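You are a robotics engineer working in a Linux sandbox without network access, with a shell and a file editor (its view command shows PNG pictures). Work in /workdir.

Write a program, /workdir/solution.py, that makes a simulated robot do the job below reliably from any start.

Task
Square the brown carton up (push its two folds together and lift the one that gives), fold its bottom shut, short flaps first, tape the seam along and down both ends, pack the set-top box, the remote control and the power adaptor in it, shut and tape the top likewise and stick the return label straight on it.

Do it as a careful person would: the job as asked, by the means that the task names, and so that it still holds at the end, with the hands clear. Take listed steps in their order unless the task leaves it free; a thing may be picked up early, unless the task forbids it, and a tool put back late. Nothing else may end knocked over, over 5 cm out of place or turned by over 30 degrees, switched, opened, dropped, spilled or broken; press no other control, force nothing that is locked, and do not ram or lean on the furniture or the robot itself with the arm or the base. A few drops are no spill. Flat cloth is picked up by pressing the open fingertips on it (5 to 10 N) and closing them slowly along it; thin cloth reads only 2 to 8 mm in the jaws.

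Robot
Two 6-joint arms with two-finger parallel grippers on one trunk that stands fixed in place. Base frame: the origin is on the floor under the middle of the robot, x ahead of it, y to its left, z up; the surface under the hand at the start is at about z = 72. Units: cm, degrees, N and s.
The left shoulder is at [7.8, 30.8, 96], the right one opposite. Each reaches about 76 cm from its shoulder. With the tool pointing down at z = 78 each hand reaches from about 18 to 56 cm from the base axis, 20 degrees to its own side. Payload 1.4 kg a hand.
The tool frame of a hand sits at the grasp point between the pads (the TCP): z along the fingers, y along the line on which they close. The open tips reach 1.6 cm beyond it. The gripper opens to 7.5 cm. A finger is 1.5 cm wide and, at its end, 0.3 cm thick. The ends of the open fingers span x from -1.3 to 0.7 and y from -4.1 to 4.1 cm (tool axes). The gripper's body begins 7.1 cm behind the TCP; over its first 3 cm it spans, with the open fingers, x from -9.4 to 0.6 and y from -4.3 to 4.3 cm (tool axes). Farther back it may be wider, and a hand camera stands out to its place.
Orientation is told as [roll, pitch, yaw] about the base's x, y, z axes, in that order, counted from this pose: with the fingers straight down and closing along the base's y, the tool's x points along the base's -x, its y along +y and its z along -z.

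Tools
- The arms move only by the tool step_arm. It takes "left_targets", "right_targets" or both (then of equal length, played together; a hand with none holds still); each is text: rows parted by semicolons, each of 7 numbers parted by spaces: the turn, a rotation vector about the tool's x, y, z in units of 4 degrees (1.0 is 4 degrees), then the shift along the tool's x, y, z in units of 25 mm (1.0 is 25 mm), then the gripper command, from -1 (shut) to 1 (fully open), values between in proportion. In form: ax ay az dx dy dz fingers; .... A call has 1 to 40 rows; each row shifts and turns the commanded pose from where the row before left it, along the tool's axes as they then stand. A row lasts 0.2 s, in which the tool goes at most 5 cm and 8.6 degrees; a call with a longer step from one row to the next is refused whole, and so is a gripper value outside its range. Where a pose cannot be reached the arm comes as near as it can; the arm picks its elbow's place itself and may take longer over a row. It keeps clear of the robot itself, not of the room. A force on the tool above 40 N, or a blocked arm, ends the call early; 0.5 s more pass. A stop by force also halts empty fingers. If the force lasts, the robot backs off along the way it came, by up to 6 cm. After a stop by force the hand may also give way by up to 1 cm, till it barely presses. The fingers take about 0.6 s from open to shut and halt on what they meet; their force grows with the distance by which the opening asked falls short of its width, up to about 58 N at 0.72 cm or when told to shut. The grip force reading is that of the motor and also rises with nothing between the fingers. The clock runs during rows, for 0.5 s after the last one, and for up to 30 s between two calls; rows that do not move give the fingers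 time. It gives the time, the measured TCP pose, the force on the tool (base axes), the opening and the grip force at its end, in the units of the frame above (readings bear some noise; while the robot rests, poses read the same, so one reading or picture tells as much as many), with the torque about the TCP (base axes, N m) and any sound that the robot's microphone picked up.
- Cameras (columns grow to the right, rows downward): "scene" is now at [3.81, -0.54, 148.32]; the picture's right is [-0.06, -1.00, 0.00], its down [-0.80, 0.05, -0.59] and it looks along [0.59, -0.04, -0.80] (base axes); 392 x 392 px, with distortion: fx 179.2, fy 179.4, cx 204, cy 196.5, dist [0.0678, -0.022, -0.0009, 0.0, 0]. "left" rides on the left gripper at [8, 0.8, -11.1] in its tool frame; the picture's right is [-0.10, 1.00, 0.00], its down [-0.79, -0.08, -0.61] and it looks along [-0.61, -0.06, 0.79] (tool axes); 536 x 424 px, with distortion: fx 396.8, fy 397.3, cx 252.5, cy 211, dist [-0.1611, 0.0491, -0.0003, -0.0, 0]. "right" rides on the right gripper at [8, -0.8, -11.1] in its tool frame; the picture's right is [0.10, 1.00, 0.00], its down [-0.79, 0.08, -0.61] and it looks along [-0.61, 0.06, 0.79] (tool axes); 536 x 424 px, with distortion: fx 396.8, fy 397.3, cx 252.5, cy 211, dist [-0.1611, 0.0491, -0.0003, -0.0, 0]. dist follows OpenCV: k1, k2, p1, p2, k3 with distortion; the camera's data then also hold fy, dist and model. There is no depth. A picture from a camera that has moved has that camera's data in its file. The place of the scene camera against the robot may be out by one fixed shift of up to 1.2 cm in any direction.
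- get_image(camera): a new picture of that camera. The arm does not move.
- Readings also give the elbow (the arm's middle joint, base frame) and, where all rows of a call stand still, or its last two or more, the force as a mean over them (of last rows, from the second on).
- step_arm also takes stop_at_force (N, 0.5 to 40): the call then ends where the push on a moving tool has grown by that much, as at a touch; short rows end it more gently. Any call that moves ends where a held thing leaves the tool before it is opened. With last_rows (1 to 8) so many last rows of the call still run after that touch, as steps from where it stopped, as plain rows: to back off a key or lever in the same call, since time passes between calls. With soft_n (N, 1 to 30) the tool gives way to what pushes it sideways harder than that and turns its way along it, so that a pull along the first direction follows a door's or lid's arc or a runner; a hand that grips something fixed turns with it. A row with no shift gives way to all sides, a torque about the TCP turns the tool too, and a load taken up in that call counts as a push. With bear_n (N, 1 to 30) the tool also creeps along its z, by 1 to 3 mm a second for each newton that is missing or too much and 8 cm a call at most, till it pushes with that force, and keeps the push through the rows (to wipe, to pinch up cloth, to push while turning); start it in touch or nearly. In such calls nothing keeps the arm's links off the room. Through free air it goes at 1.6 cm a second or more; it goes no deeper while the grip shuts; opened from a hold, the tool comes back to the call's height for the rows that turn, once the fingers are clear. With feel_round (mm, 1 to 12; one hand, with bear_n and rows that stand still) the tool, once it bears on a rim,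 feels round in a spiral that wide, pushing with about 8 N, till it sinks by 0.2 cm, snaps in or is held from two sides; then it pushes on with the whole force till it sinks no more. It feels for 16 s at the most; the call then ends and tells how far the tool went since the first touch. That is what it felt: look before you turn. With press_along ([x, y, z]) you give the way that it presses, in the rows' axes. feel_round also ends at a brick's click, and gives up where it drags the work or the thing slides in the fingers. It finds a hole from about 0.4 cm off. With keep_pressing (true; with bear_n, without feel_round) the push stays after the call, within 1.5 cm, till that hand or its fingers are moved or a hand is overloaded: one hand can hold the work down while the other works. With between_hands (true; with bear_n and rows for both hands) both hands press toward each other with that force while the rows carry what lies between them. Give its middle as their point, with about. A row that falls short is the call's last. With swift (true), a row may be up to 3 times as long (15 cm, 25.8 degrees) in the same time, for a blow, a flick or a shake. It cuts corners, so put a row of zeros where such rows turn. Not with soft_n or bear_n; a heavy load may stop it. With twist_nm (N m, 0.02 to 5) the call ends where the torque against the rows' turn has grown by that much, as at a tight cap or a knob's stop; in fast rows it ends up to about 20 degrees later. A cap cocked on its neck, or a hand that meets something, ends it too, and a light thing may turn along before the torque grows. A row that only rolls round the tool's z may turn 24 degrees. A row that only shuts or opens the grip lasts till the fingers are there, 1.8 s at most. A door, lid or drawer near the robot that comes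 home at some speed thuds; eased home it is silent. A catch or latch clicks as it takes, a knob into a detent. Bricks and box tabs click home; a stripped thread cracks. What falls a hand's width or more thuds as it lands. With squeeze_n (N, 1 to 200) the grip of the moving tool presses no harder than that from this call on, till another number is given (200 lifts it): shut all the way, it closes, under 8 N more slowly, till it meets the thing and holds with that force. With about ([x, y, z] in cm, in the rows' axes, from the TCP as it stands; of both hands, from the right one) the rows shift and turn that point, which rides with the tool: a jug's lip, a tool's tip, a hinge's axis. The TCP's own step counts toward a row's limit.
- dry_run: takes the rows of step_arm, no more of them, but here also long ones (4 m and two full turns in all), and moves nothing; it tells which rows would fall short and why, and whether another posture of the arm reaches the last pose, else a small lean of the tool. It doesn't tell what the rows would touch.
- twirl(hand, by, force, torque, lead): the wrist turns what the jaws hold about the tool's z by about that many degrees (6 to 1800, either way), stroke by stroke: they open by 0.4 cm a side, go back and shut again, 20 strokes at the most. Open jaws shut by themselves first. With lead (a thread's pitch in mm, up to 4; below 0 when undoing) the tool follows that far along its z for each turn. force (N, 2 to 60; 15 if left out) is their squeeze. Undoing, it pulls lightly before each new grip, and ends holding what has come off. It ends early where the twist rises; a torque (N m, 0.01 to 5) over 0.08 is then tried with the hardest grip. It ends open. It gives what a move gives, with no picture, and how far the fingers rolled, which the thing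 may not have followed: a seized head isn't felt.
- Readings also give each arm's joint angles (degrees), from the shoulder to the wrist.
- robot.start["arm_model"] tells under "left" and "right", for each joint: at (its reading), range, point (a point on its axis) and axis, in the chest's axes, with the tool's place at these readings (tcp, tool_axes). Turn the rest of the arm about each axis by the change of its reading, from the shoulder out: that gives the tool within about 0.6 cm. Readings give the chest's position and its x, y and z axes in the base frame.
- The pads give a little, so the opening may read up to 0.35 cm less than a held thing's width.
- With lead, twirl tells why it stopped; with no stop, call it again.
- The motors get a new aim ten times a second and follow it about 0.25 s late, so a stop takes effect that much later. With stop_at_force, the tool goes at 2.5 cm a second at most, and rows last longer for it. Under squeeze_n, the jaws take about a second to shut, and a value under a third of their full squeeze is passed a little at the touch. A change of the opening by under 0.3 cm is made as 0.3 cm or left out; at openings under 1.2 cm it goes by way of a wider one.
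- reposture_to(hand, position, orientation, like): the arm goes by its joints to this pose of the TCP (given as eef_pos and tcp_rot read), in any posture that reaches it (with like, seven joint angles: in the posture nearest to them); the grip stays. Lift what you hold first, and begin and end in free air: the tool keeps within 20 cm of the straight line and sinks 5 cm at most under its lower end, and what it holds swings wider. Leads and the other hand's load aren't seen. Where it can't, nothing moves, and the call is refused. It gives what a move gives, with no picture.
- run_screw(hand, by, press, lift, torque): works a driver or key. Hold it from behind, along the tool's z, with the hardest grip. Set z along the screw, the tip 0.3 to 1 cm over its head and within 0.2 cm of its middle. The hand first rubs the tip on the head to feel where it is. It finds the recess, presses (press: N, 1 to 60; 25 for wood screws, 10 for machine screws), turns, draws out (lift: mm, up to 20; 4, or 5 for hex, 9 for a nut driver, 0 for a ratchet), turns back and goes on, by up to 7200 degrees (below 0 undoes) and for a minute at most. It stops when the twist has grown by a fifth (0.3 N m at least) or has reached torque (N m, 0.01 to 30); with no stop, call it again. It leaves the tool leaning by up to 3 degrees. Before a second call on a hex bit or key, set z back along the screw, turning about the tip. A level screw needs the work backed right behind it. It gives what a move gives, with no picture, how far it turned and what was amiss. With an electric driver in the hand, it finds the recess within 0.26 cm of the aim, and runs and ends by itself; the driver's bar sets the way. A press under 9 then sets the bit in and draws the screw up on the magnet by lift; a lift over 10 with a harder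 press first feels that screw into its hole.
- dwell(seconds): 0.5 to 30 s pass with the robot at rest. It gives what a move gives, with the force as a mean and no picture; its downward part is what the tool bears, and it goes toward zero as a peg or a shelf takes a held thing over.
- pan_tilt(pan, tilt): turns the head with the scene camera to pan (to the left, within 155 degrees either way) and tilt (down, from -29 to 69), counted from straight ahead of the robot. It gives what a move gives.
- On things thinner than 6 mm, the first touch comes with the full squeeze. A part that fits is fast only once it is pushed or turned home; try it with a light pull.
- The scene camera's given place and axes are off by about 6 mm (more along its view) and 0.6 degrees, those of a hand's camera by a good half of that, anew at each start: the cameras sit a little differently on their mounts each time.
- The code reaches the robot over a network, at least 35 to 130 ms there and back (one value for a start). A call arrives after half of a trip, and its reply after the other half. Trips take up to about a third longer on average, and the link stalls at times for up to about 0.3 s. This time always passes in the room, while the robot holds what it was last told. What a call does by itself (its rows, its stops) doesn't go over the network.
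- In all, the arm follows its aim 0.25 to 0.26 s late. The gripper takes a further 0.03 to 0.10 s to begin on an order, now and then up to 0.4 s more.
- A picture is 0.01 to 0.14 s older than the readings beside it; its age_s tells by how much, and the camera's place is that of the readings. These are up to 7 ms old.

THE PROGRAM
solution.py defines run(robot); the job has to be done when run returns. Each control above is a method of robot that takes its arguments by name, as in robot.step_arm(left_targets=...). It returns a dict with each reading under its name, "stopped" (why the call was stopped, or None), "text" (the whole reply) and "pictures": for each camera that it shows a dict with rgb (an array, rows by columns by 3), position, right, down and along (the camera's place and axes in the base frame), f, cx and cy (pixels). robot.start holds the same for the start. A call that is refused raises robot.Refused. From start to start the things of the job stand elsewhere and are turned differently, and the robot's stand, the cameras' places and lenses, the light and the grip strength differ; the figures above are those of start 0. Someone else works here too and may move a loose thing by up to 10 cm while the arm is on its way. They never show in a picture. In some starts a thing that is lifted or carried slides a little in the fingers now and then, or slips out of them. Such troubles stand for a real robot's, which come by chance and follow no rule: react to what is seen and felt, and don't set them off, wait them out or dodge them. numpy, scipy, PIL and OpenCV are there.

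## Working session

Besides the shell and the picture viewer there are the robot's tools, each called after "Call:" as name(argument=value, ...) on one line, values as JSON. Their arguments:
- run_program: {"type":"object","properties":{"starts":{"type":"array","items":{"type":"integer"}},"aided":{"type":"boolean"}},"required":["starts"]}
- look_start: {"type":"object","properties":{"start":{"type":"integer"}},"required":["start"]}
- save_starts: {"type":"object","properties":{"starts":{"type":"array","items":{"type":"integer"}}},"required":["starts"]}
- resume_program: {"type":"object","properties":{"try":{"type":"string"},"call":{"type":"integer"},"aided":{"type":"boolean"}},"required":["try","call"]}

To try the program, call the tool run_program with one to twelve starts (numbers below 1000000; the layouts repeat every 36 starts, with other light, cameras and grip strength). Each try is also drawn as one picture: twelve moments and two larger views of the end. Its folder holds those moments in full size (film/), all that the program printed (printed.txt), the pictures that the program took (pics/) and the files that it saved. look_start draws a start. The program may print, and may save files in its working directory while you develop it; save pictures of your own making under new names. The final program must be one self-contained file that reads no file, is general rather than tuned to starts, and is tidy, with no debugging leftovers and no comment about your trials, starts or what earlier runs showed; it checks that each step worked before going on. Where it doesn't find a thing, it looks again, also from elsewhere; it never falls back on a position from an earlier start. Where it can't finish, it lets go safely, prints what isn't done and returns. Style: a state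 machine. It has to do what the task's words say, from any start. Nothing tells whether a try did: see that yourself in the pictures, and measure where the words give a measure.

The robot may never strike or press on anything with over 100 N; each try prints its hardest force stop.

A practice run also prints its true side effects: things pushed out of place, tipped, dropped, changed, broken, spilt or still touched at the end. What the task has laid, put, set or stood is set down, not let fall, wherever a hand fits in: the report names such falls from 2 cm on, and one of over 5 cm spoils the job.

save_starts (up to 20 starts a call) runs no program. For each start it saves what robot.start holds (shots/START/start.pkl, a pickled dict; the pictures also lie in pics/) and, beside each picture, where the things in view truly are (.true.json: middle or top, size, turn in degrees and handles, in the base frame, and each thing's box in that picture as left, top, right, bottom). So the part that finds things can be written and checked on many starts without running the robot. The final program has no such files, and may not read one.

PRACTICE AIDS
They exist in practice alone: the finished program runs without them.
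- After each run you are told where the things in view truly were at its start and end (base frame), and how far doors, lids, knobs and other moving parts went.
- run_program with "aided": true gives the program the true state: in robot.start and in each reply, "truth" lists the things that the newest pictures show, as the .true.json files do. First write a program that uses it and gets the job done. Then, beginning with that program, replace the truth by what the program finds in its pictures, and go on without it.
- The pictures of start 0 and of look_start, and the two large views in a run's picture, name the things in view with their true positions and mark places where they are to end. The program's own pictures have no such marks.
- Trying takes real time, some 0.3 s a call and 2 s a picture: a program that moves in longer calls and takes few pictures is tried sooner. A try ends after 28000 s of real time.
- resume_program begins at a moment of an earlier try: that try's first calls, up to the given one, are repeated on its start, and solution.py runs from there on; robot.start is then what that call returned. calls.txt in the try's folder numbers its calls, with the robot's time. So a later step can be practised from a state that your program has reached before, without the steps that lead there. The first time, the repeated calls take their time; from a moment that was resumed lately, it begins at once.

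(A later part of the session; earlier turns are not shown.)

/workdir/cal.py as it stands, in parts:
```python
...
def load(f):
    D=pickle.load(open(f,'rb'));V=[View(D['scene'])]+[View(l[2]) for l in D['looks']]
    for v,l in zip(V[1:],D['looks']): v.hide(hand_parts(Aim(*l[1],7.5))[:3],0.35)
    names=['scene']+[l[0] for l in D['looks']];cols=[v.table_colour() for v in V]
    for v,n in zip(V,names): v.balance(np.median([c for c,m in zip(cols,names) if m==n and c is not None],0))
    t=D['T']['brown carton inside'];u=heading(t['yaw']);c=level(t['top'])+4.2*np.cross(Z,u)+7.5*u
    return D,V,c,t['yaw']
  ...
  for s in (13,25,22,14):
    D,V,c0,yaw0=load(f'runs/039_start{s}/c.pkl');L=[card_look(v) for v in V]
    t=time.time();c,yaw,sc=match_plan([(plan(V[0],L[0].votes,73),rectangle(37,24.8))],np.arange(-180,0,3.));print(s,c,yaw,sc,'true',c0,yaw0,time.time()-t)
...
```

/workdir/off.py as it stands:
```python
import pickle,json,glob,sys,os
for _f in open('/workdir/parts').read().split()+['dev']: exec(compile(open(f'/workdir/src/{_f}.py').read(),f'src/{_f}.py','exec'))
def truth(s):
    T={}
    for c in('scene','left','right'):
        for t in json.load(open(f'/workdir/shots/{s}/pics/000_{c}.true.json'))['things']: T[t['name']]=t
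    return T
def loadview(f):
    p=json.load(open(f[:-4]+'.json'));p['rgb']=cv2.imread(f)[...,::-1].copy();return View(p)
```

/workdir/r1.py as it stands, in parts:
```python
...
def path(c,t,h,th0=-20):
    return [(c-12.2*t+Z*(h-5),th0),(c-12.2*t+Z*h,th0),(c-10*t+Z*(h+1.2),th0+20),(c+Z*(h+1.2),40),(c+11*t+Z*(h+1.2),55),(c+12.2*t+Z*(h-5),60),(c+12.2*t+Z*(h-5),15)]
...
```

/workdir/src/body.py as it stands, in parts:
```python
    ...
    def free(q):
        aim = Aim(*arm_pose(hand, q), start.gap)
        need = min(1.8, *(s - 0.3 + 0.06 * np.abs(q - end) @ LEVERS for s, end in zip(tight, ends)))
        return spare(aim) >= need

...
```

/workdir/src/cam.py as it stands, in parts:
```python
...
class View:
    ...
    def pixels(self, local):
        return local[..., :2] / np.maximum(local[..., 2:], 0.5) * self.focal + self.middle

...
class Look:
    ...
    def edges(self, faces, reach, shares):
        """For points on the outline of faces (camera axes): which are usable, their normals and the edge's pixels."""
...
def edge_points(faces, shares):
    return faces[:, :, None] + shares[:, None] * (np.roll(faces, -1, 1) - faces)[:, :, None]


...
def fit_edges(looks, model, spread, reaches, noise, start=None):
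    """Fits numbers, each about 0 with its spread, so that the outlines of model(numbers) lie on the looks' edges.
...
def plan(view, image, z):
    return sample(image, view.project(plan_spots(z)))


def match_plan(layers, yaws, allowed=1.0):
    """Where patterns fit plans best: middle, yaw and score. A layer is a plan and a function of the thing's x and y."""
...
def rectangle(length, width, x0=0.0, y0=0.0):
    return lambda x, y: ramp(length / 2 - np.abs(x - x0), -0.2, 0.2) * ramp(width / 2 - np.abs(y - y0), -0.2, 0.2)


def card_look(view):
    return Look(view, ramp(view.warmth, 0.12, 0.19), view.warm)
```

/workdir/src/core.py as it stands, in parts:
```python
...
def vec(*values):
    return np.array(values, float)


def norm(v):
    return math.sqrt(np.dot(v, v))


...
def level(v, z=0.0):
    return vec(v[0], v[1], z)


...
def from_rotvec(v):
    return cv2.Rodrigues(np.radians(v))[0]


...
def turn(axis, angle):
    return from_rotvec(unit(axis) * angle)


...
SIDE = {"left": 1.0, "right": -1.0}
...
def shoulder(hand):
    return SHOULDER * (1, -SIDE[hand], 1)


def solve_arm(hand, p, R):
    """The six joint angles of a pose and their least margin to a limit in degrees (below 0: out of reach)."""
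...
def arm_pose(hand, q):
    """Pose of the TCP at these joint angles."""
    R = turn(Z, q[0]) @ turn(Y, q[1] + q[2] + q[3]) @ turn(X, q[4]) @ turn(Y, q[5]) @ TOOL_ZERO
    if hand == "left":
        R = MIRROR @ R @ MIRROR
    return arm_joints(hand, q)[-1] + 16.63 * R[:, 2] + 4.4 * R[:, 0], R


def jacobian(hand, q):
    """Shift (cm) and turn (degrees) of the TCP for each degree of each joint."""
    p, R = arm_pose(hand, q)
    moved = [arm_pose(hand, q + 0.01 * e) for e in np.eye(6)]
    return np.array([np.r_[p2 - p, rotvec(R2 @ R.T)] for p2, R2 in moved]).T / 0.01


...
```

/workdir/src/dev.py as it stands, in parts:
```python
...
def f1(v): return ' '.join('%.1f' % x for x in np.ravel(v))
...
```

View /workdir/v/a.png

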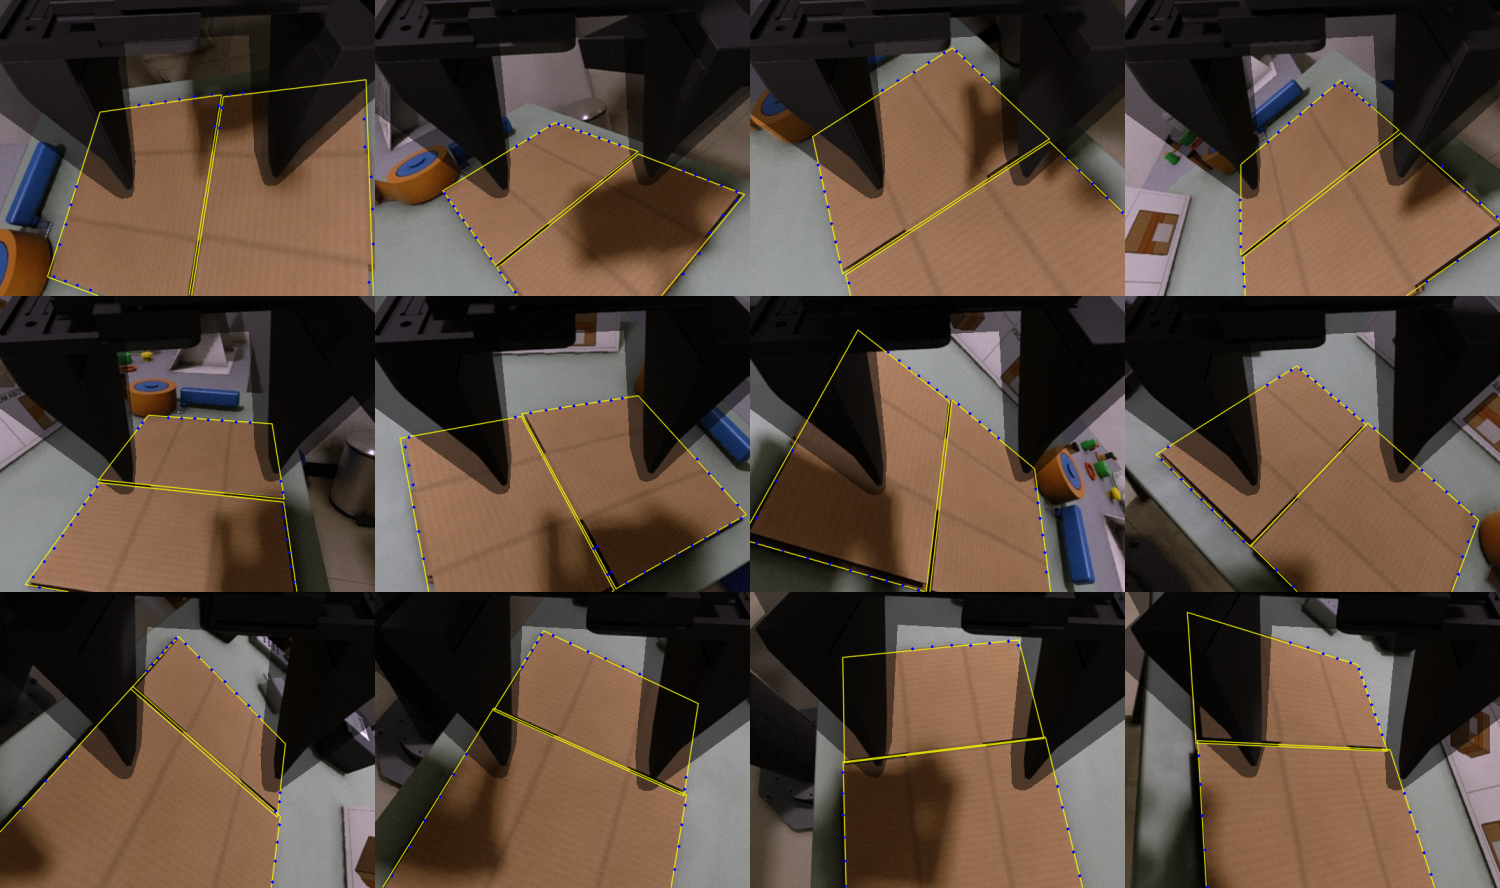

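```bash
cd /workdir; rm v/a.png; cat > cal2.py <<'E'
from cal import *
def two(c,yaw):
    q=lambda u0,u1,w,z0,z1:[(u0,-w,z0),(u1,-w,z1),(u1,w,z1),(u0,w,z0)]
    F=np.array([q(-11,4,11.9,72.75,73.27),q(4,26,12.4,73.3,73.3),q(-11,11,12.4,72.35,72.35),q(11,26,11.9,72.35,72.85)])-(7.5,0,0)
    return level(c)+F@turn(Z,yaw).T
out=[];res={}
for s in (13,25,22,14):
    D,V,c0,yaw0=load(f'runs/039_start{s}/c.pkl');L=[card_look(v) for v in V];F=two(c0,yaw0)
    for k,(l,v,lk) in enumerate(zip(D['looks'],V[1:],L[1:])):
        p,R=l[1]
        def model(x):
            dR=from_rotvec(x[3:]);return [(F-(p+x[:3]+dR@(v.at-p)))@dR@v.R]
        x,sd,n=fit_edges([lk],model,[1.5]*3+[4]*3,(4,4,3,2,1.2,.8,.6,.6,.5),.06)
        q=solve_arm(l[0],p,R)[0];dq=np.linalg.solve(jacobian(l[0],q),x)
        out.append((s,l[0],q,x,sd))
        if s in(13,25): print(s,l[0][0],'%2d'%n[0],'dp',f1(x[:3]).ljust(15),'dr',f1(x[3:]).ljust(15),'sd %.2f %.1f'%(sd[:3].max(),sd[3:].max()),'q',q.round(),'dq',f1(dq))
        f=model(x)[0];sh=np.linspace(.06,.94,9);us,nm,tg=lk.edges(f,10,sh);P=edge_points(f,sh).reshape(-1,3)[us]
        m=((tg-v.pixels(P))*nm).sum(1)*P[:,2]/v.focal[0]
        for i,e in zip(np.where(us)[0]//9,m): res.setdefault(i,[]).append(e)
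for i in sorted(res): print(i//4,i%4,len(res[i]),np.percentile(res[i],(10,50,90)))
pickle.dump(out,open('/tmp/free.pkl','wb'))
E
python cal2.py
```

```text
13 l 21 dp 1.1 1.2 -1.2    dr 8.0 1.7 1.6     sd 0.56 1.5 q [  69.   49.   55.   57.  108. -108.] dq -1.2 7.9 -13.6 13.7 1.3 -0.1
13 l 27 dp -0.0 2.3 -2.1   dr 4.1 5.7 2.3     sd 0.23 0.6 q [  44.   27.  102.   19.   69. -103.] dq -2.1 2.0 -1.8 6.5 -0.7 0.7
13 l 27 dp -0.0 2.2 -1.3   dr 4.4 5.8 2.5     sd 0.35 0.8 q [ 42.  38.  71.  54.  70. -86.] dq -2.0 3.7 -5.3 8.6 -0.5 0.7
13 l 20 dp 0.2 1.9 -1.5    dr 4.9 2.3 3.3     sd 0.49 1.3 q [ 61.  50.  63.  49.  91. -19.] dq -1.0 2.8 -2.4 5.0 1.1 2.1
13 l 33 dp 0.9 1.7 -0.3    dr 4.0 6.5 1.9     sd 0.21 0.5 q [37. 53. 60. 66. 47. 18.] dq -2.6 6.0 -9.0 11.3 -0.6 -0.9
13 l 27 dp 0.9 2.3 -0.6    dr 4.7 5.5 2.5     sd 0.28 0.5 q [49. 28. 91. 40. 67. 40.] dq -3.3 2.5 -3.3 8.1 -1.3 -0.4
13 l 34 dp 1.6 2.1 -0.6    dr 5.5 5.6 2.7     sd 0.34 0.7 q [50. 47. 48. 75. 66. 63.] dq -3.3 6.7 -10.8 12.0 -0.8 -0.5
13 l 16 dp 0.9 2.2 -2.2    dr 6.0 2.0 3.4     sd 0.71 1.2 q [ 60.  46.  62.  54.  81. 107.] dq -1.4 1.5 -0.1 4.5 1.9 1.6
13 r 27 dp -0.2 -0.3 -0.7  dr 0.3 2.0 -0.5    sd 0.40 0.9 q [ -5. -20. 130.  56.  82. -95.] dq -0.8 1.7 0.0 0.3 -0.2 -0.3
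13 r 17 dp 1.6 -0.1 -0.2   dr -0.3 3.6 -0.0   sd 0.31 0.8 q [ 39.   1. 136.  37. 115. -67.] dq -3.7 4.4 -4.8 1.9 -2.5 -3.8
13 r 18 dp 1.1 -0.2 -0.2   dr -1.2 1.4 0.5    sd 0.64 1.2 q [ 34.  18.  98.  76. 110. -41.] dq -1.2 3.1 -3.1 1.2 0.6 -1.7
13 r 24 dp 0.7 0.8 -0.1    dr -2.0 1.4 0.3    sd 0.35 0.5 q [ -2.   2. 126.  52.  76. -22.] dq 3.1 2.7 -2.5 0.4 2.0 2.9
13 r 21 dp 0.1 -0.1 -0.6   dr -2.0 0.0 1.0    sd 0.32 0.8 q [-11.  14. 109.  70.  66.  29.] dq 0.9 0.4 0.1 -1.0 1.9 0.4
13 r 17 dp 0.9 -1.1 0.2    dr -1.9 0.6 1.1    sd 0.68 1.1 q [26. 26. 93. 76. 95. 65.] dq -1.3 1.9 -3.0 2.3 2.0 -1.9
13 r 14 dp 0.5 -1.1 -0.2   dr -2.2 1.0 1.1    sd 0.90 2.2 q [ 19.   1. 129.  45.  90.  70.] dq -1.6 2.0 -1.8 1.4 1.5 -2.8
13 r 11 dp -0.6 -2.1 -1.0  dr -2.2 2.2 0.2    sd 0.90 2.4 q [ -5.  -6. 141.  34.  67. 108.] dq -4.2 1.9 -0.7 2.8 1.5 -5.3
25 l 28 dp -1.2 -0.1 -0.0  dr -2.0 -1.0 0.4   sd 0.21 0.4 q [ 33.  54.  43.  59.  76. -99.] dq 0.6 -7.7 15.0 -9.6 -0.6 1.3
25 l 22 dp -1.0 -0.9 -0.7  dr -2.0 0.2 -0.0   sd 0.34 0.6 q [ 55.  48.  65.  41. 112. -69.] dq 1.2 -0.6 2.4 -2.7 -0.7 1.7
25 l 26 dp -1.1 -0.3 -0.1  dr -2.5 0.5 -0.6   sd 0.28 0.7 q [ 50.  31. 103.   7. 104. -65.] dq 0.6 -1.8 3.3 -2.8 -1.6 1.3
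25 l 28 dp -0.8 -0.7 -1.1  dr -3.1 0.4 0.1    sd 0.76 0.6 q [ 68.  52.  60.  57. 132. -13.] dq 0.7 -1.0 3.5 -4.1 -1.3 1.6
25 l 36 dp -0.1 -0.6 0.4   dr -2.1 -1.0 0.6   sd 0.23 0.6 q [25. 54. 53. 64. 57. -7.] dq 0.2 -2.3 3.7 -3.9 -1.3 1.2
25 l 29 dp 0.1 -0.2 0.7    dr -2.5 -0.3 0.1   sd 0.23 0.4 q [44. 32. 88. 32. 83. 37.] dq -0.4 -1.4 1.5 -2.1 -1.6 0.4
25 l 25 dp -0.0 -0.2 -0.1  dr -2.2 -2.4 0.2   sd 0.51 0.9 q [34. 52. 53. 56. 62. 65.] dq 0.1 -3.7 8.0 -7.7 -0.4 0.5
25 l 28 dp 0.6 1.2 1.2     dr -3.1 0.8 -0.5   sd 0.50 1.2 q [ 45.  38.  81.  29.  81. 108.] dq -2.4 -2.2 2.6 -1.8 -3.9 -1.0
25 r 31 dp -0.1 0.4 0.8    dr -0.6 -3.5 -0.7  sd 0.52 0.6 q [   3.    3.  114.   36.   83. -105.] dq 1.2 -2.9 2.9 -3.6 1.5 1.4
25 r 28 dp 0.1 0.5 -0.2    dr -1.6 -3.6 0.3   sd 0.40 1.1 q [ -4.  41.  70.  69.  71. -77.] dq 1.2 -3.9 6.8 -6.9 1.3 0.9
25 r 30 dp -0.8 2.1 1.4    dr -0.7 -3.9 -2.8  sd 0.55 0.7 q [ 30.   5. 130.  21. 114. -31.] dq 6.0 -1.0 -1.2 2.2 6.0 7.5
25 r 24 dp 0.7 1.6 1.1     dr -1.1 -0.8 -0.9  sd 0.49 1.7 q [ 33.  48.  72.  63. 119. -20.] dq 1.5 3.7 -8.6 6.1 1.3 2.8
25 r 33 dp 0.1 -0.5 0.1    dr -2.4 -2.6 0.2   sd 0.36 0.5 q [-10.  13. 107.  53.  61.  -2.] dq 0.1 -2.3 1.6 -2.2 1.9 -0.3
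25 r 29 dp 0.2 -0.2 0.1    dr -0.8 -3.1 0.3   sd 0.48 0.7 q [12. 31. 76. 70. 81. 40.] dq 0.2 -2.5 3.1 -3.5 1.4 -0.2
25 r 26 dp 0.1 -0.3 -0.2   dr -1.4 -4.1 -1.0  sd 0.84 1.2 q [  2.  -2. 143.   6.  67.  64.] dq 0.4 -2.1 3.7 -5.8 2.0 0.4
25 r 33 dp -0.3 0.0 -0.3   dr 0.6 -4.6 -0.2   sd 0.70 0.9 q [ 35.  36.  68.  74. 104.  98.] dq 1.2 -5.3 9.4 -7.9 2.2 1.4
0 0 20 [-0.01  0.02  0.05]
0 2 230 [-0.01  0.02  0.05]
0 3 156 [-0.24 -0.01  0.13]
1 0 237 [-0.02  0.    0.04]
1 1 215 [-0.14 -0.01  0.07]
1 2 375 [-0.05 -0.    0.03]
2 0 202 [-0.22 -0.    0.05]
2 2 99 [-0.07 -0.    0.04]
2 3 76 [-0.29 -0.    0.34]
3 0 4 [-0.    0.05  0.09]
3 1 2 [-0.01 -0.01 -0.01]
```

```bash
cd /workdir; cat > cal3.py <<'E'
from cal import *
def two(c,yaw):
    q=lambda u0,u1,w,z0,z1:[(u0,-w,z0),(u1,-w,z1),(u1,w,z1),(u0,w,z0)]
    F=np.array([q(-11,4,11.9,72.75,73.27),q(4,26,12.4,73.3,73.3),q(-11,11,12.4,72.35,72.35),q(11,26,11.9,72.35,72.85)])-(7.5,0,0)
    return level(c)+F@turn(Z,yaw).T
sh=np.linspace(.06,.94,9)
def edgedata(s):
    D,V,c0,yaw0=load(f'runs/039_start{s}/c.pkl');L=[card_look(v) for v in V];F=two(c0,yaw0);E=[]
    for k,(l,v,lk) in enumerate(zip(D['looks'],V[1:],L[1:])):
        p,R=l[1]
        def model(x):
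            dR=from_rotvec(x[3:]);return [(F-(p+x[:3]+dR@(v.at-p)))@dR@v.R]
        x,sd,n=fit_edges([lk],model,[1.5]*3+[4]*3,(4,4,3,2,1.2,.8,.6,.6,.5),.06)
        f=model(x)[0];us,nm,tg=lk.edges(f,6,sh);P=edge_points(f,sh).reshape(-1,3)[us]
        ok=abs(((tg-v.pixels(P))*nm).sum(1))<1.5
        E.append((l[0],solve_arm(l[0],p,R)[0],R.T@(v.at-p),R.T@v.R,edge_points(F,sh).reshape(-1,3)[us][ok],nm[ok],tg[ok],v.focal,v.middle,c0))
    return E
if not os.path.exists('/tmp/E.pkl'): pickle.dump({s:edgedata(s) for s in (13,25,22,14)},open('/tmp/E.pkl','wb'))
EE=pickle.load(open('/tmp/E.pkl','rb'))
def res(E,x,mode):
    out=[];prev=None
    for h,q,mp,mR,P,nm,tg,fo,mi,c0 in E:
        dq=x[:6].copy()
        if 'b' in mode: dq+=x[18:24]*np.sign(q-(vec(-48,8,98,72,90,0) if prev is None else prev));prev=q
        p,R=arm_pose(h,q+dq)
        if 'w' in mode: dR=from_rotvec(x[15:18]);p=p+x[12:15];R=dR@R
        if 'B' in mode: dR=from_rotvec(x[15:18]);p=shoulder(h)+dR@(p-shoulder(h))+x[12:15];R=dR@R
        C=(P-p-R@(mp+x[6:9]))@R@mR@from_rotvec(x[9:12])
        out.append(((C[:,:2]/C[:,2:]*fo+mi-tg)*nm).sum(1)*C[:,2]/fo[0])
    return out
for s,E0 in EE.items():
  for h in SIDE:
    E=[e for e in E0 if e[0]==h]
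    for mode,mt in (('',.25),('b',.25),('B',.25)):
        sd=np.r_[[4]*6,[mt]*3,[mt]*3,[.5]*3,[1]*3,[.5]*6]
        r=least_squares(lambda x:np.r_[np.concatenate(res(E,x,mode))/.2,x/sd],np.zeros(24));e=np.concatenate(res(E,r.x,mode))
        print(s,h[0],mode.ljust(1),'rms %.3f'%e.std(),'q',f1(r.x[:6]).ljust(28),'m',f1(r.x[6:12]).ljust(30),f1(r.x[12:18]) if 'B' in mode else f1(r.x[18:]) if 'b' in mode else '')
E
python cal3.py
```

```text
13 l   rms 0.141 q -2.6 0.7 0.6 4.5 -0.3 0.4    m -0.4 0.1 0.3 -0.1 -0.1 -0.1    
13 l b rms 0.106 q -2.5 2.4 -1.9 6.0 -0.5 0.3   m -0.2 -0.1 -0.2 0.1 0.1 0.1     -0.2 0.3 0.5 0.1 -0.1 0.0
13 l B rms 0.102 q -1.2 1.9 0.4 4.8 -0.2 1.5    m -0.3 0.1 -0.0 -0.1 -0.2 -0.2   1.2 0.3 0.1 -0.6 -0.4 0.1
13 r   rms 0.264 q 0.2 0.4 -1.1 1.9 1.8 -1.0    m -0.6 -0.2 0.5 -0.5 0.2 0.2     
13 r b rms 0.202 q -0.1 0.6 -1.5 2.3 1.7 -0.6   m -0.6 -0.1 0.6 -0.5 0.1 0.1     -0.0 -0.1 0.1 -0.1 0.1 -0.5
13 r B rms 0.195 q -0.5 0.5 1.2 0.5 1.8 -1.1    m -0.4 0.1 -0.3 -0.6 -0.1 -0.1   1.4 0.1 0.4 0.8 0.6 -0.0
25 l   rms 0.141 q -0.1 -0.6 2.2 -3.1 -1.2 0.9  m -0.3 -0.5 -0.4 -0.4 -0.3 -0.1  
25 l b rms 0.107 q -0.1 -1.0 3.1 -3.8 -1.3 0.6  m -0.4 -0.4 -0.4 -0.4 -0.3 -0.1  -0.1 -0.0 -0.1 -0.0 -0.0 0.1
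25 l B rms 0.102 q -0.2 0.0 2.3 -4.2 -1.3 0.6   m -0.5 -0.5 0.1 -0.3 -0.3 -0.1   -0.6 0.5 0.8 -0.1 0.1 0.0
25 r   rms 0.249 q 0.8 2.5 -3.2 -0.4 1.6 0.7    m 0.7 -0.1 -1.0 -0.6 -0.2 -0.1   
25 r b rms 0.115 q 0.9 -1.5 1.6 -2.7 1.6 0.9    m 0.2 -0.0 -0.2 -0.4 -0.2 -0.2   -0.1 0.4 -0.2 -0.3 -0.4 -0.1
25 r B rms 0.087 q 0.5 0.7 -0.5 -3.3 1.6 0.3    m -0.2 -0.2 0.2 -0.1 -0.1 -0.0   -1.4 0.0 0.8 -0.1 0.2 0.0
22 l   rms 0.140 q -0.7 0.6 0.7 3.2 2.0 -0.6    m -0.5 0.1 0.4 0.3 0.1 0.0       
22 l b rms 0.105 q -0.7 1.0 0.4 3.1 1.9 -0.5    m -0.5 0.0 0.3 0.3 0.2 0.1       -0.1 -0.4 -0.4 -0.0 -0.1 -0.1
22 l B rms 0.109 q -0.5 -0.8 3.5 2.3 2.1 -0.6   m -0.4 0.1 -0.1 0.2 0.0 -0.0     0.8 -0.7 -0.5 -0.4 0.1 0.0
22 r   rms 0.445 q 1.2 -3.5 3.4 -1.2 0.0 3.1    m -0.6 0.4 0.3 0.8 -0.4 -0.4     
22 r b rms 0.411 q 1.3 -0.9 -1.5 2.7 0.0 2.9    m -0.3 0.3 0.8 0.3 -0.3 -0.3     0.1 -0.2 0.1 -0.1 -0.4 0.0
22 r B rms 0.380 q 3.3 -4.2 -2.4 5.8 -0.4 5.3   m -0.2 0.3 -0.4 0.6 -0.2 -0.2    0.6 -1.8 -2.9 -0.6 0.7 0.2
14 l   rms 0.128 q -1.4 0.3 0.8 1.0 -2.0 -1.9   m -0.1 0.3 0.0 -0.0 0.0 -0.1     
14 l b rms 0.092 q -1.4 0.9 0.3 0.9 -2.0 -2.2   m -0.1 0.3 -0.3 0.0 0.1 -0.0     -0.1 -0.1 -0.0 0.1 -0.0 0.2
14 l B rms 0.107 q -0.6 0.6 0.5 1.5 -1.8 -1.3   m -0.1 0.3 -0.2 -0.0 0.0 -0.1    0.7 0.4 -0.5 -0.5 -0.1 0.0
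14 r   rms 0.144 q -0.5 -0.7 0.6 0.3 0.4 0.6    m -0.4 0.1 0.3 0.3 0.3 0.2       
14 r b rms 0.101 q -0.2 -0.1 0.2 0.3 0.5 1.1    m -0.3 0.2 0.2 0.2 0.3 0.2       -0.1 -0.4 -0.3 -0.1 0.2 -0.1
14 r B rms 0.082 q -0.5 -0.2 1.2 0.1 0.4 0.9    m -0.1 0.3 0.1 -0.1 0.2 0.1      0.7 0.4 0.3 -0.1 -0.1 -0.0
```

```bash
cd /workdir; cat > cal4.py <<'E'
from cal import *
def two(c,yaw):
    q=lambda u0,u1,w,z0,z1:[(u0,-w,z0),(u1,-w,z1),(u1,w,z1),(u0,w,z0)]
    F=np.array([q(-11,4,11.9,72.75,73.27),q(4,26,12.4,73.3,73.3),q(-11,11,12.4,72.35,72.35),q(11,26,11.9,72.35,72.85)])-(7.5,0,0)
    return level(c)+F@turn(Z,yaw).T
K=pickle.load(open('runs/037_start14/k.pkl','rb'))
for s in (13,25,22,14):
  D,V,c0,yaw0=load(f'runs/039_start{s}/c.pkl');L=[card_look(v) for v in V]
  c,yaw,sc=match_plan([(plan(V[0],L[0].votes,73),rectangle(37,24.8))],np.arange(-180,0,3.))
  Q=[solve_arm(l[0],*l[1])[0] for l in D['looks']]
  M=[(l[1][1].T@(v.at-l[1][0]),l[1][1].T@v.R) for l,v in zip(D['looks'],V[1:])]
  for B in ((.01,.4,.8) if s==14 else (.6,)):
    def model(x):
        F=two(c+level(x),yaw+x[2]);out=[(F-V[0].at-x[3:6])@V[0].R@from_rotvec(x[6:9])]
        for l,q,m in zip(D['looks'],Q,M):
            k=9 if l[0]=='left' else 24;p,R=arm_pose(l[0],q+x[k:k+6]);out.append((F-p-x[k+12:k+15]-R@(m[0]+x[k+6:k+9]))@R@m[1]@from_rotvec(x[k+9:k+12]))
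        return out
    arm=[1,1,1,3,2,2,.2,.2,.2,.25,.25,.25,B,B,B]
    x,sd,n=fit_edges(L,model,[2,2,3,.5,.5,.6,.4,.4,.4]+arm*2,(6,5,4,3,2,1.2,.8,.6,.6),.12)
    g=c+level(x)-c0;dy=x[2]+yaw-yaw0
    print(s,B,'err',g,'%.1f'%dy,'cam',x[3:9],n);print('  L',f1(x[9:24]),'\n  R',f1(x[24:]))
    if s==14:
        P=[arm_pose('left',solve_arm('left',d[0],d[1])[0]+x[9:15]) for d in K];C=np.array([turn(Z,dy)@(d[3]['centre']-c0)+c0+g for d in K])
        E=np.array([R.T@(c_-p-x[21:24]) for (p,R),c_ in zip(P,C)]);o=E.mean(0);W=np.array([c_-p-x[21:24]-R@o for (p,R),c_ in zip(P,C)]);print('   inhand',o,'mean',W.mean(0),'rms',np.sqrt((W**2).mean(0)),'max',np.linalg.norm(W,axis=1).max())
E
python cal4.py
```

```text
13 0.6 err [-1.05 -0.31  0.  ] -0.1 cam [-0.64  0.07  0.31 -0.3   0.18 -0.06] [55, 19, 28, 26, 22, 33, 27, 32, 17, 24, 16, 17, 23, 22, 16, 14, 13]
  L -0.9 0.8 1.0 4.6 -0.3 1.7 -0.2 0.0 0.1 -0.1 -0.1 -0.1 0.6 -0.0 0.3 
  R 0.1 0.1 0.9 1.4 1.5 -0.3 -0.4 0.1 -0.2 -0.5 -0.0 -0.0 0.4 -0.1 -0.1
25 0.6 err [ 0.85 -0.2   0.  ] -0.1 cam [ 0.34 -0.03  0.08  0.22 -0.   -0.09] [70, 29, 23, 25, 27, 34, 31, 25, 29, 30, 29, 26, 22, 33, 29, 26, 33]
  L -0.3 0.3 0.7 -2.7 -1.2 0.4 -0.4 -0.4 -0.0 -0.4 -0.3 -0.1 0.1 0.0 0.2 
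  R 0.4 0.7 -1.0 -2.9 1.6 0.3 -0.2 -0.1 0.0 -0.2 -0.2 -0.0 -0.7 -0.0 0.1
22 0.6 err [-0.24 -0.17  0.  ] -0.1 cam [-0.33  0.1   0.23 -0.1   0.06 -0.07] [45, 28, 28, 26, 30, 18, 20, 30, 19, 26, 23, 28, 15, 24, 30, 25, 22]
  L -0.4 -0.1 1.3 3.6 1.9 -0.3 -0.3 0.1 0.2 0.0 0.0 -0.0 0.4 -0.2 -0.4 
  R 0.1 -0.7 1.0 -0.2 0.0 1.1 -0.1 0.1 -0.2 -0.4 -0.0 -0.0 0.1 -0.0 -0.0
14 0.01 err [-0.64 -0.19  0.  ] 0.3 cam [-0.42 -0.54 -0.07 -0.19  0.6  -0.26] [59, 22, 35, 22, 28, 26, 26, 26, 32, 20, 22, 16, 20, 21, 18, 11, 15]
  L -0.7 0.2 1.0 1.1 -1.8 -1.1 -0.1 0.2 -0.1 -0.1 0.0 -0.0 0.0 0.0 -0.0 
  R -0.3 -0.1 0.4 0.8 0.5 0.7 -0.1 0.2 -0.0 -0.1 0.2 0.1 0.0 0.0 0.0
   inhand [-0.1  -0.2   0.45] mean [ 0.   -0.12  0.08] rms [0.19 0.17 0.17] max 0.5937816217682329
14 0.4 err [-0.53  0.02  0.  ] 0.3 cam [-0.37 -0.46 -0.06 -0.17  0.53 -0.25] [59, 24, 33, 22, 28, 26, 26, 25, 32, 20, 22, 17, 20, 21, 18, 11, 15]
  L -0.7 0.1 1.0 1.1 -1.8 -1.1 -0.1 0.2 -0.1 -0.1 0.0 -0.0 0.1 0.2 -0.1 
  R -0.2 -0.0 0.7 0.5 0.5 0.8 -0.1 0.2 0.0 -0.1 0.2 0.1 0.2 0.1 0.1
   inhand [-0.11 -0.23  0.46] mean [ 0.01 -0.14  0.09] rms [0.19 0.18 0.18] max 0.5967913841482478
14 0.8 err [-0.34  0.34  0.  ] 0.3 cam [-0.28 -0.35 -0.06 -0.15  0.41 -0.23] [59, 22, 35, 22, 27, 26, 26, 26, 32, 21, 22, 17, 20, 21, 17, 11, 15]
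  L -0.6 0.1 0.9 1.2 -1.8 -1.0 -0.1 0.2 -0.1 -0.1 0.0 -0.1 0.4 0.6 -0.2 
  R -0.2 0.0 0.8 0.4 0.5 0.8 -0.1 0.2 0.0 -0.1 0.2 0.1 0.4 0.4 0.2
   inhand [-0.09 -0.23  0.43] mean [-0.   -0.14  0.09] rms [0.18 0.19 0.18] max 0.5832601154489915
```

```bash
cd /workdir && ls && cat parts mk.sh && wc -l src/*.py ex/*.py old/src/*.py && cat src/core.py
```

```text
cal.py
cal2.py
cal3.py
cal4.py
clr.py
crop.py
ex
g1.py
id.py
kfit.py
kin0.py
last.sh
lay.py
mk.sh
mont.py
off.py
old
parts
pics
r1.py
r2.py
runs
s1.py
s2.py
s3.py
shots
solution.py
src
start0
summ.py
t_ik.py
tab.py
tipcrop.py
v
core body arms cam
#!/bin/bash
# mk.sh ex/file.py [run:mark]
(for f in $(cat parts) dev; do cat src/$f.py; done; cat $1) > solution.py
if [ -n "$2" ]; then f=$(ls runs/${2%%:*}*/mark_${2##*:}.pkl); echo "RESUME = '$(base64 -w0 $f)'" >> solution.py; grep -h "MARK ${2##*:} " $(dirname $f)/printed.txt; fi
  150 src/arms.py
  120 src/body.py
  205 src/cam.py
  224 src/core.py
   13 src/dev.py
   30 ex/c1.py
    7 ex/e1.py
   10 ex/e2.py
   21 ex/e3.py
   20 ex/e4.py
   33 ex/e5.py
   17 ex/e6.py
    5 ex/e7.py
    3 ex/e8.py
    4 ex/e9.py
    8 ex/g1.py
   17 ex/g2.py
    9 ex/g3.py
   16 ex/k1.py
   13 ex/k2.py
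   13 ex/l1.py
  212 ex/lib.py
   11 ex/t1.py
   11 ex/t2.py
   17 ex/t3.py
    9 ex/t4.py
    3 ex/t5.py
  153 old/src/arms.py
   81 old/src/body.py
   38 old/src/cam.py
  101 old/src/core.py
   85 old/src/dev.py
 1659 total
"""Erects, fills, tapes and labels a carton with two soft arms. Units: cm, degrees, N."""
import itertools
import math

import cv2
import numpy as np
from scipy.optimize import least_squares
from scipy.sparse.csgraph import dijkstra
from scipy.spatial.distance import cdist
from scipy.spatial.transform import Rotation

# ---------------------------------------------------------------- geometry

X, Y, Z = np.eye(3)
DOWN = np.diag([-1.0, 1.0, -1.0])
TABLE = 72.0


class Trouble(Exception):
    """A step did not come out as it should."""


def vec(*values):
    return np.array(values, float)


def norm(v):
    return math.sqrt(np.dot(v, v))


def unit(v):
    return np.asarray(v, float) / (norm(v) + 1e-12)


def level(v, z=0.0):
    return vec(v[0], v[1], z)


def wrap(angle, period=360.0):
    return (angle + period / 2) % period - period / 2


def heading(angle):
    return vec(math.cos(math.radians(angle)), math.sin(math.radians(angle)), 0)


def bearing(v):
    return math.degrees(math.atan2(v[1], v[0]))


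def from_rotvec(v):
    return cv2.Rodrigues(np.radians(v))[0]


def rotvec(R):
    return np.degrees(Rotation.from_matrix(R).as_rotvec())


def turn(axis, angle):
    return from_rotvec(unit(axis) * angle)


def axes(z, x):
    """Tool frame with the fingers along z and the camera's side towards x."""
    z = unit(z)
    x = unit(np.asarray(x, float) - np.dot(x, z) * z)
    return np.column_stack([x, np.cross(z, x), z])


def best_of(options, scores, enough=np.inf):
    """The option whose worst score is highest, and that score; scores(option) yields them one by one."""
    best, top = None, -np.inf
    for option in options:
        worst = np.inf
        for score in scores(option):
            worst = min(worst, score)
            if worst <= top:
                break
        if worst > top:
            best, top = option, worst
            if top >= enough:
                break
    return best, top


class Block:
    """A box in the room: its middle, axes and size."""

    CORNERS = np.array(list(itertools.product((-0.5, 0.5), repeat=3)))
    FACES = [(0, 1, 3, 2), (4, 5, 7, 6), (0, 1, 5, 4), (2, 3, 7, 6), (0, 2, 6, 4), (1, 3, 7, 5)]

    def __init__(self, centre, size, R=np.eye(3)):
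        self.centre, self.size, self.R = np.asarray(centre, float), np.asarray(size, float), R

    @classmethod
    def between(cls, low, high):
        return cls(np.add(low, high) / 2, np.subtract(high, low))

    @property
    def yaw(self):
        return bearing(self.R[:, 0])

    def placed(self, origin, R):
        return Block(origin + R @ self.centre, self.size, R @ self.R)

    def faces(self):
        return (self.centre + (self.CORNERS * self.size) @ self.R.T)[self.FACES, :]

    def balls(self, step=2.0):
        """Points on the faces, as balls of no radius."""
        grid = np.array(list(itertools.product(*[np.linspace(-0.5, 0.5, max(2, round(s / step) + 1)) for s in self.size])))
        points = self.centre + (grid[np.abs(grid).max(1) > 0.499] * self.size) @ self.R.T
        return np.c_[points, np.zeros(len(points))]

    def gaps(self, balls):
        """How far each ball (x, y, z, radius) lies outside."""
        d = np.abs((balls[:, :3] - self.centre) @ self.R) - self.size / 2
        return np.sqrt((np.maximum(d, 0) ** 2).sum(1)) + np.minimum(d.max(1), 0) - balls[:, 3]


def placed(balls, origin, R):
    return np.c_[origin + balls[:, :3] @ R.T, balls[:, 3]]


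def clearance(balls, blocks):
    return min((float(block.gaps(balls).min()) for block in blocks), default=99.0)


def apart(a, b):
    return float((cdist(a[:, :3], b[:, :3]) - a[:, 3:] - b[:, 3]).min())


# ---------------------------------------------------------------- the arms' build

SIDE = {"left": 1.0, "right": -1.0}
OTHER = {"left": "right", "right": "left"}
LIMITS = np.array([[-148, 173], [-88, 118], [2, 175], [-88, 88], [2, 178], [-118, 118]], float)
SHOULDER = vec(6, -30, 96)
MIRROR = np.diag([1.0, -1.0, 1.0])
TOOL_ZERO = np.array([[1.0, 0, 0], [0, 0, 1], [0, -1, 0]])
UPPER_ARM, FOREARM, WRIST = 26.4, math.hypot(6.0, 24.5), 7.4
FOREARM_BEND = math.degrees(math.atan2(6.0, 24.5))
TIP = vec(-0.3, 0, 1.6)


def shoulder(hand):
    return SHOULDER * (1, -SIDE[hand], 1)


def solve_arm(hand, p, R):
    """The six joint angles of a pose and their least margin to a limit in degrees (below 0: out of reach)."""
    if hand == "left":
        p, R = MIRROR @ p, MIRROR @ R @ MIRROR
    w = p - 16.63 * R[:, 2] - 4.4 * R[:, 0] - SHOULDER
    swing = math.atan2(w[1], w[0])
    c, s = math.cos(swing), math.sin(swing)
    M = np.array([[c, s, 0], [-s, c, 0], [0, 0, 1]]) @ R @ TOOL_ZERO.T
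    pitch = math.atan2(M[0, 1], M[2, 1])
    r, h = math.hypot(w[0], w[1]) - 2.0 - WRIST * math.sin(pitch), w[2] - WRIST * math.cos(pitch)
    d = math.hypot(r, h)
    bend = math.acos(max(-1.0, min(1.0, (d * d - UPPER_ARM ** 2 - FOREARM ** 2) / (2 * UPPER_ARM * FOREARM))))
    lift = math.degrees(math.atan2(r, h) - math.atan2(FOREARM * math.sin(bend), UPPER_ARM + FOREARM * math.cos(bend)))
    elbow = math.degrees(bend) + FOREARM_BEND
    q = vec(math.degrees(swing), lift, elbow, wrap(math.degrees(pitch) - lift - elbow),
            math.degrees(math.acos(max(-1.0, min(1.0, M[1, 1])))), math.degrees(math.atan2(M[1, 0], -M[1, 2])))
    return q, float(min((q - LIMITS[:, 0]).min(), (LIMITS[:, 1] - q).min(), 6.0 * (UPPER_ARM + FOREARM - d)))


def arm_joints(hand, q):
    """Where the shoulder, the elbow, its outer corner and the two wrist joints lie."""
    swing, a, b, c = np.radians((q[0], q[1], q[1] + q[2], q[1] + q[2] + q[3]))
    r, h = np.cumsum([(2.0, 0.0), (UPPER_ARM * math.sin(a), UPPER_ARM * math.cos(a)), (-6 * math.cos(b), 6 * math.sin(b)),
                      (24.5 * math.sin(b), 24.5 * math.cos(b)), (WRIST * math.sin(c), WRIST * math.cos(c))], 0).T
    return shoulder(hand) + np.c_[r * math.cos(swing), -SIDE[hand] * r * math.sin(swing), h]


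def arm_pose(hand, q):
    """Pose of the TCP at these joint angles."""
    R = turn(Z, q[0]) @ turn(Y, q[1] + q[2] + q[3]) @ turn(X, q[4]) @ turn(Y, q[5]) @ TOOL_ZERO
    if hand == "left":
        R = MIRROR @ R @ MIRROR
    return arm_joints(hand, q)[-1] + 16.63 * R[:, 2] + 4.4 * R[:, 0], R


def jacobian(hand, q):
    """Shift (cm) and turn (degrees) of the TCP for each degree of each joint."""
    p, R = arm_pose(hand, q)
    moved = [arm_pose(hand, q + 0.01 * e) for e in np.eye(6)]
    return np.array([np.r_[p2 - p, rotvec(R2 @ R.T)] for p2, R2 in moved]).T / 0.01


class Aim:
    """A pose for the TCP, the opening of the jaws, and the push to give at a point of the tool."""

    def __init__(self, p, R, gap=None, push=(0, 0, 0), at=TIP):
        self.p, self.R, self.gap = np.asarray(p, float), R, gap
        self.push, self.at = np.asarray(push, float), np.asarray(at, float)

    @property
    def tip(self):
        return self.p + self.R @ TIP

    @property
    def point(self):
        return self.p + self.R @ self.at

    def but(self, shift=(0, 0, 0), gap=None, push=None):
        return Aim(self.p + shift, self.R, self.gap if gap is None else gap, self.push if push is None else push, self.at)

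    def slack(self, shift=(0, 0, 0), gap=None):
        return self.but(shift, gap, (0, 0, 0))

    def towards(self, other, share):
        R = self.R @ from_rotvec(share * rotvec(self.R.T @ other.R))
        p = (1 - share) * (self.p + self.R @ other.at) + share * other.point - R @ other.at
        return Aim(p, R, other.gap, (1 - share) * self.push + share * other.push, other.at)


def tip_at(point, R, gap=0.0, push=(0, 0, 0)):
    return Aim(np.asarray(point, float) - R @ TIP, R, gap, push)


def margin(hand, aim):
    return solve_arm(hand, aim.p, aim.R)[1]
```

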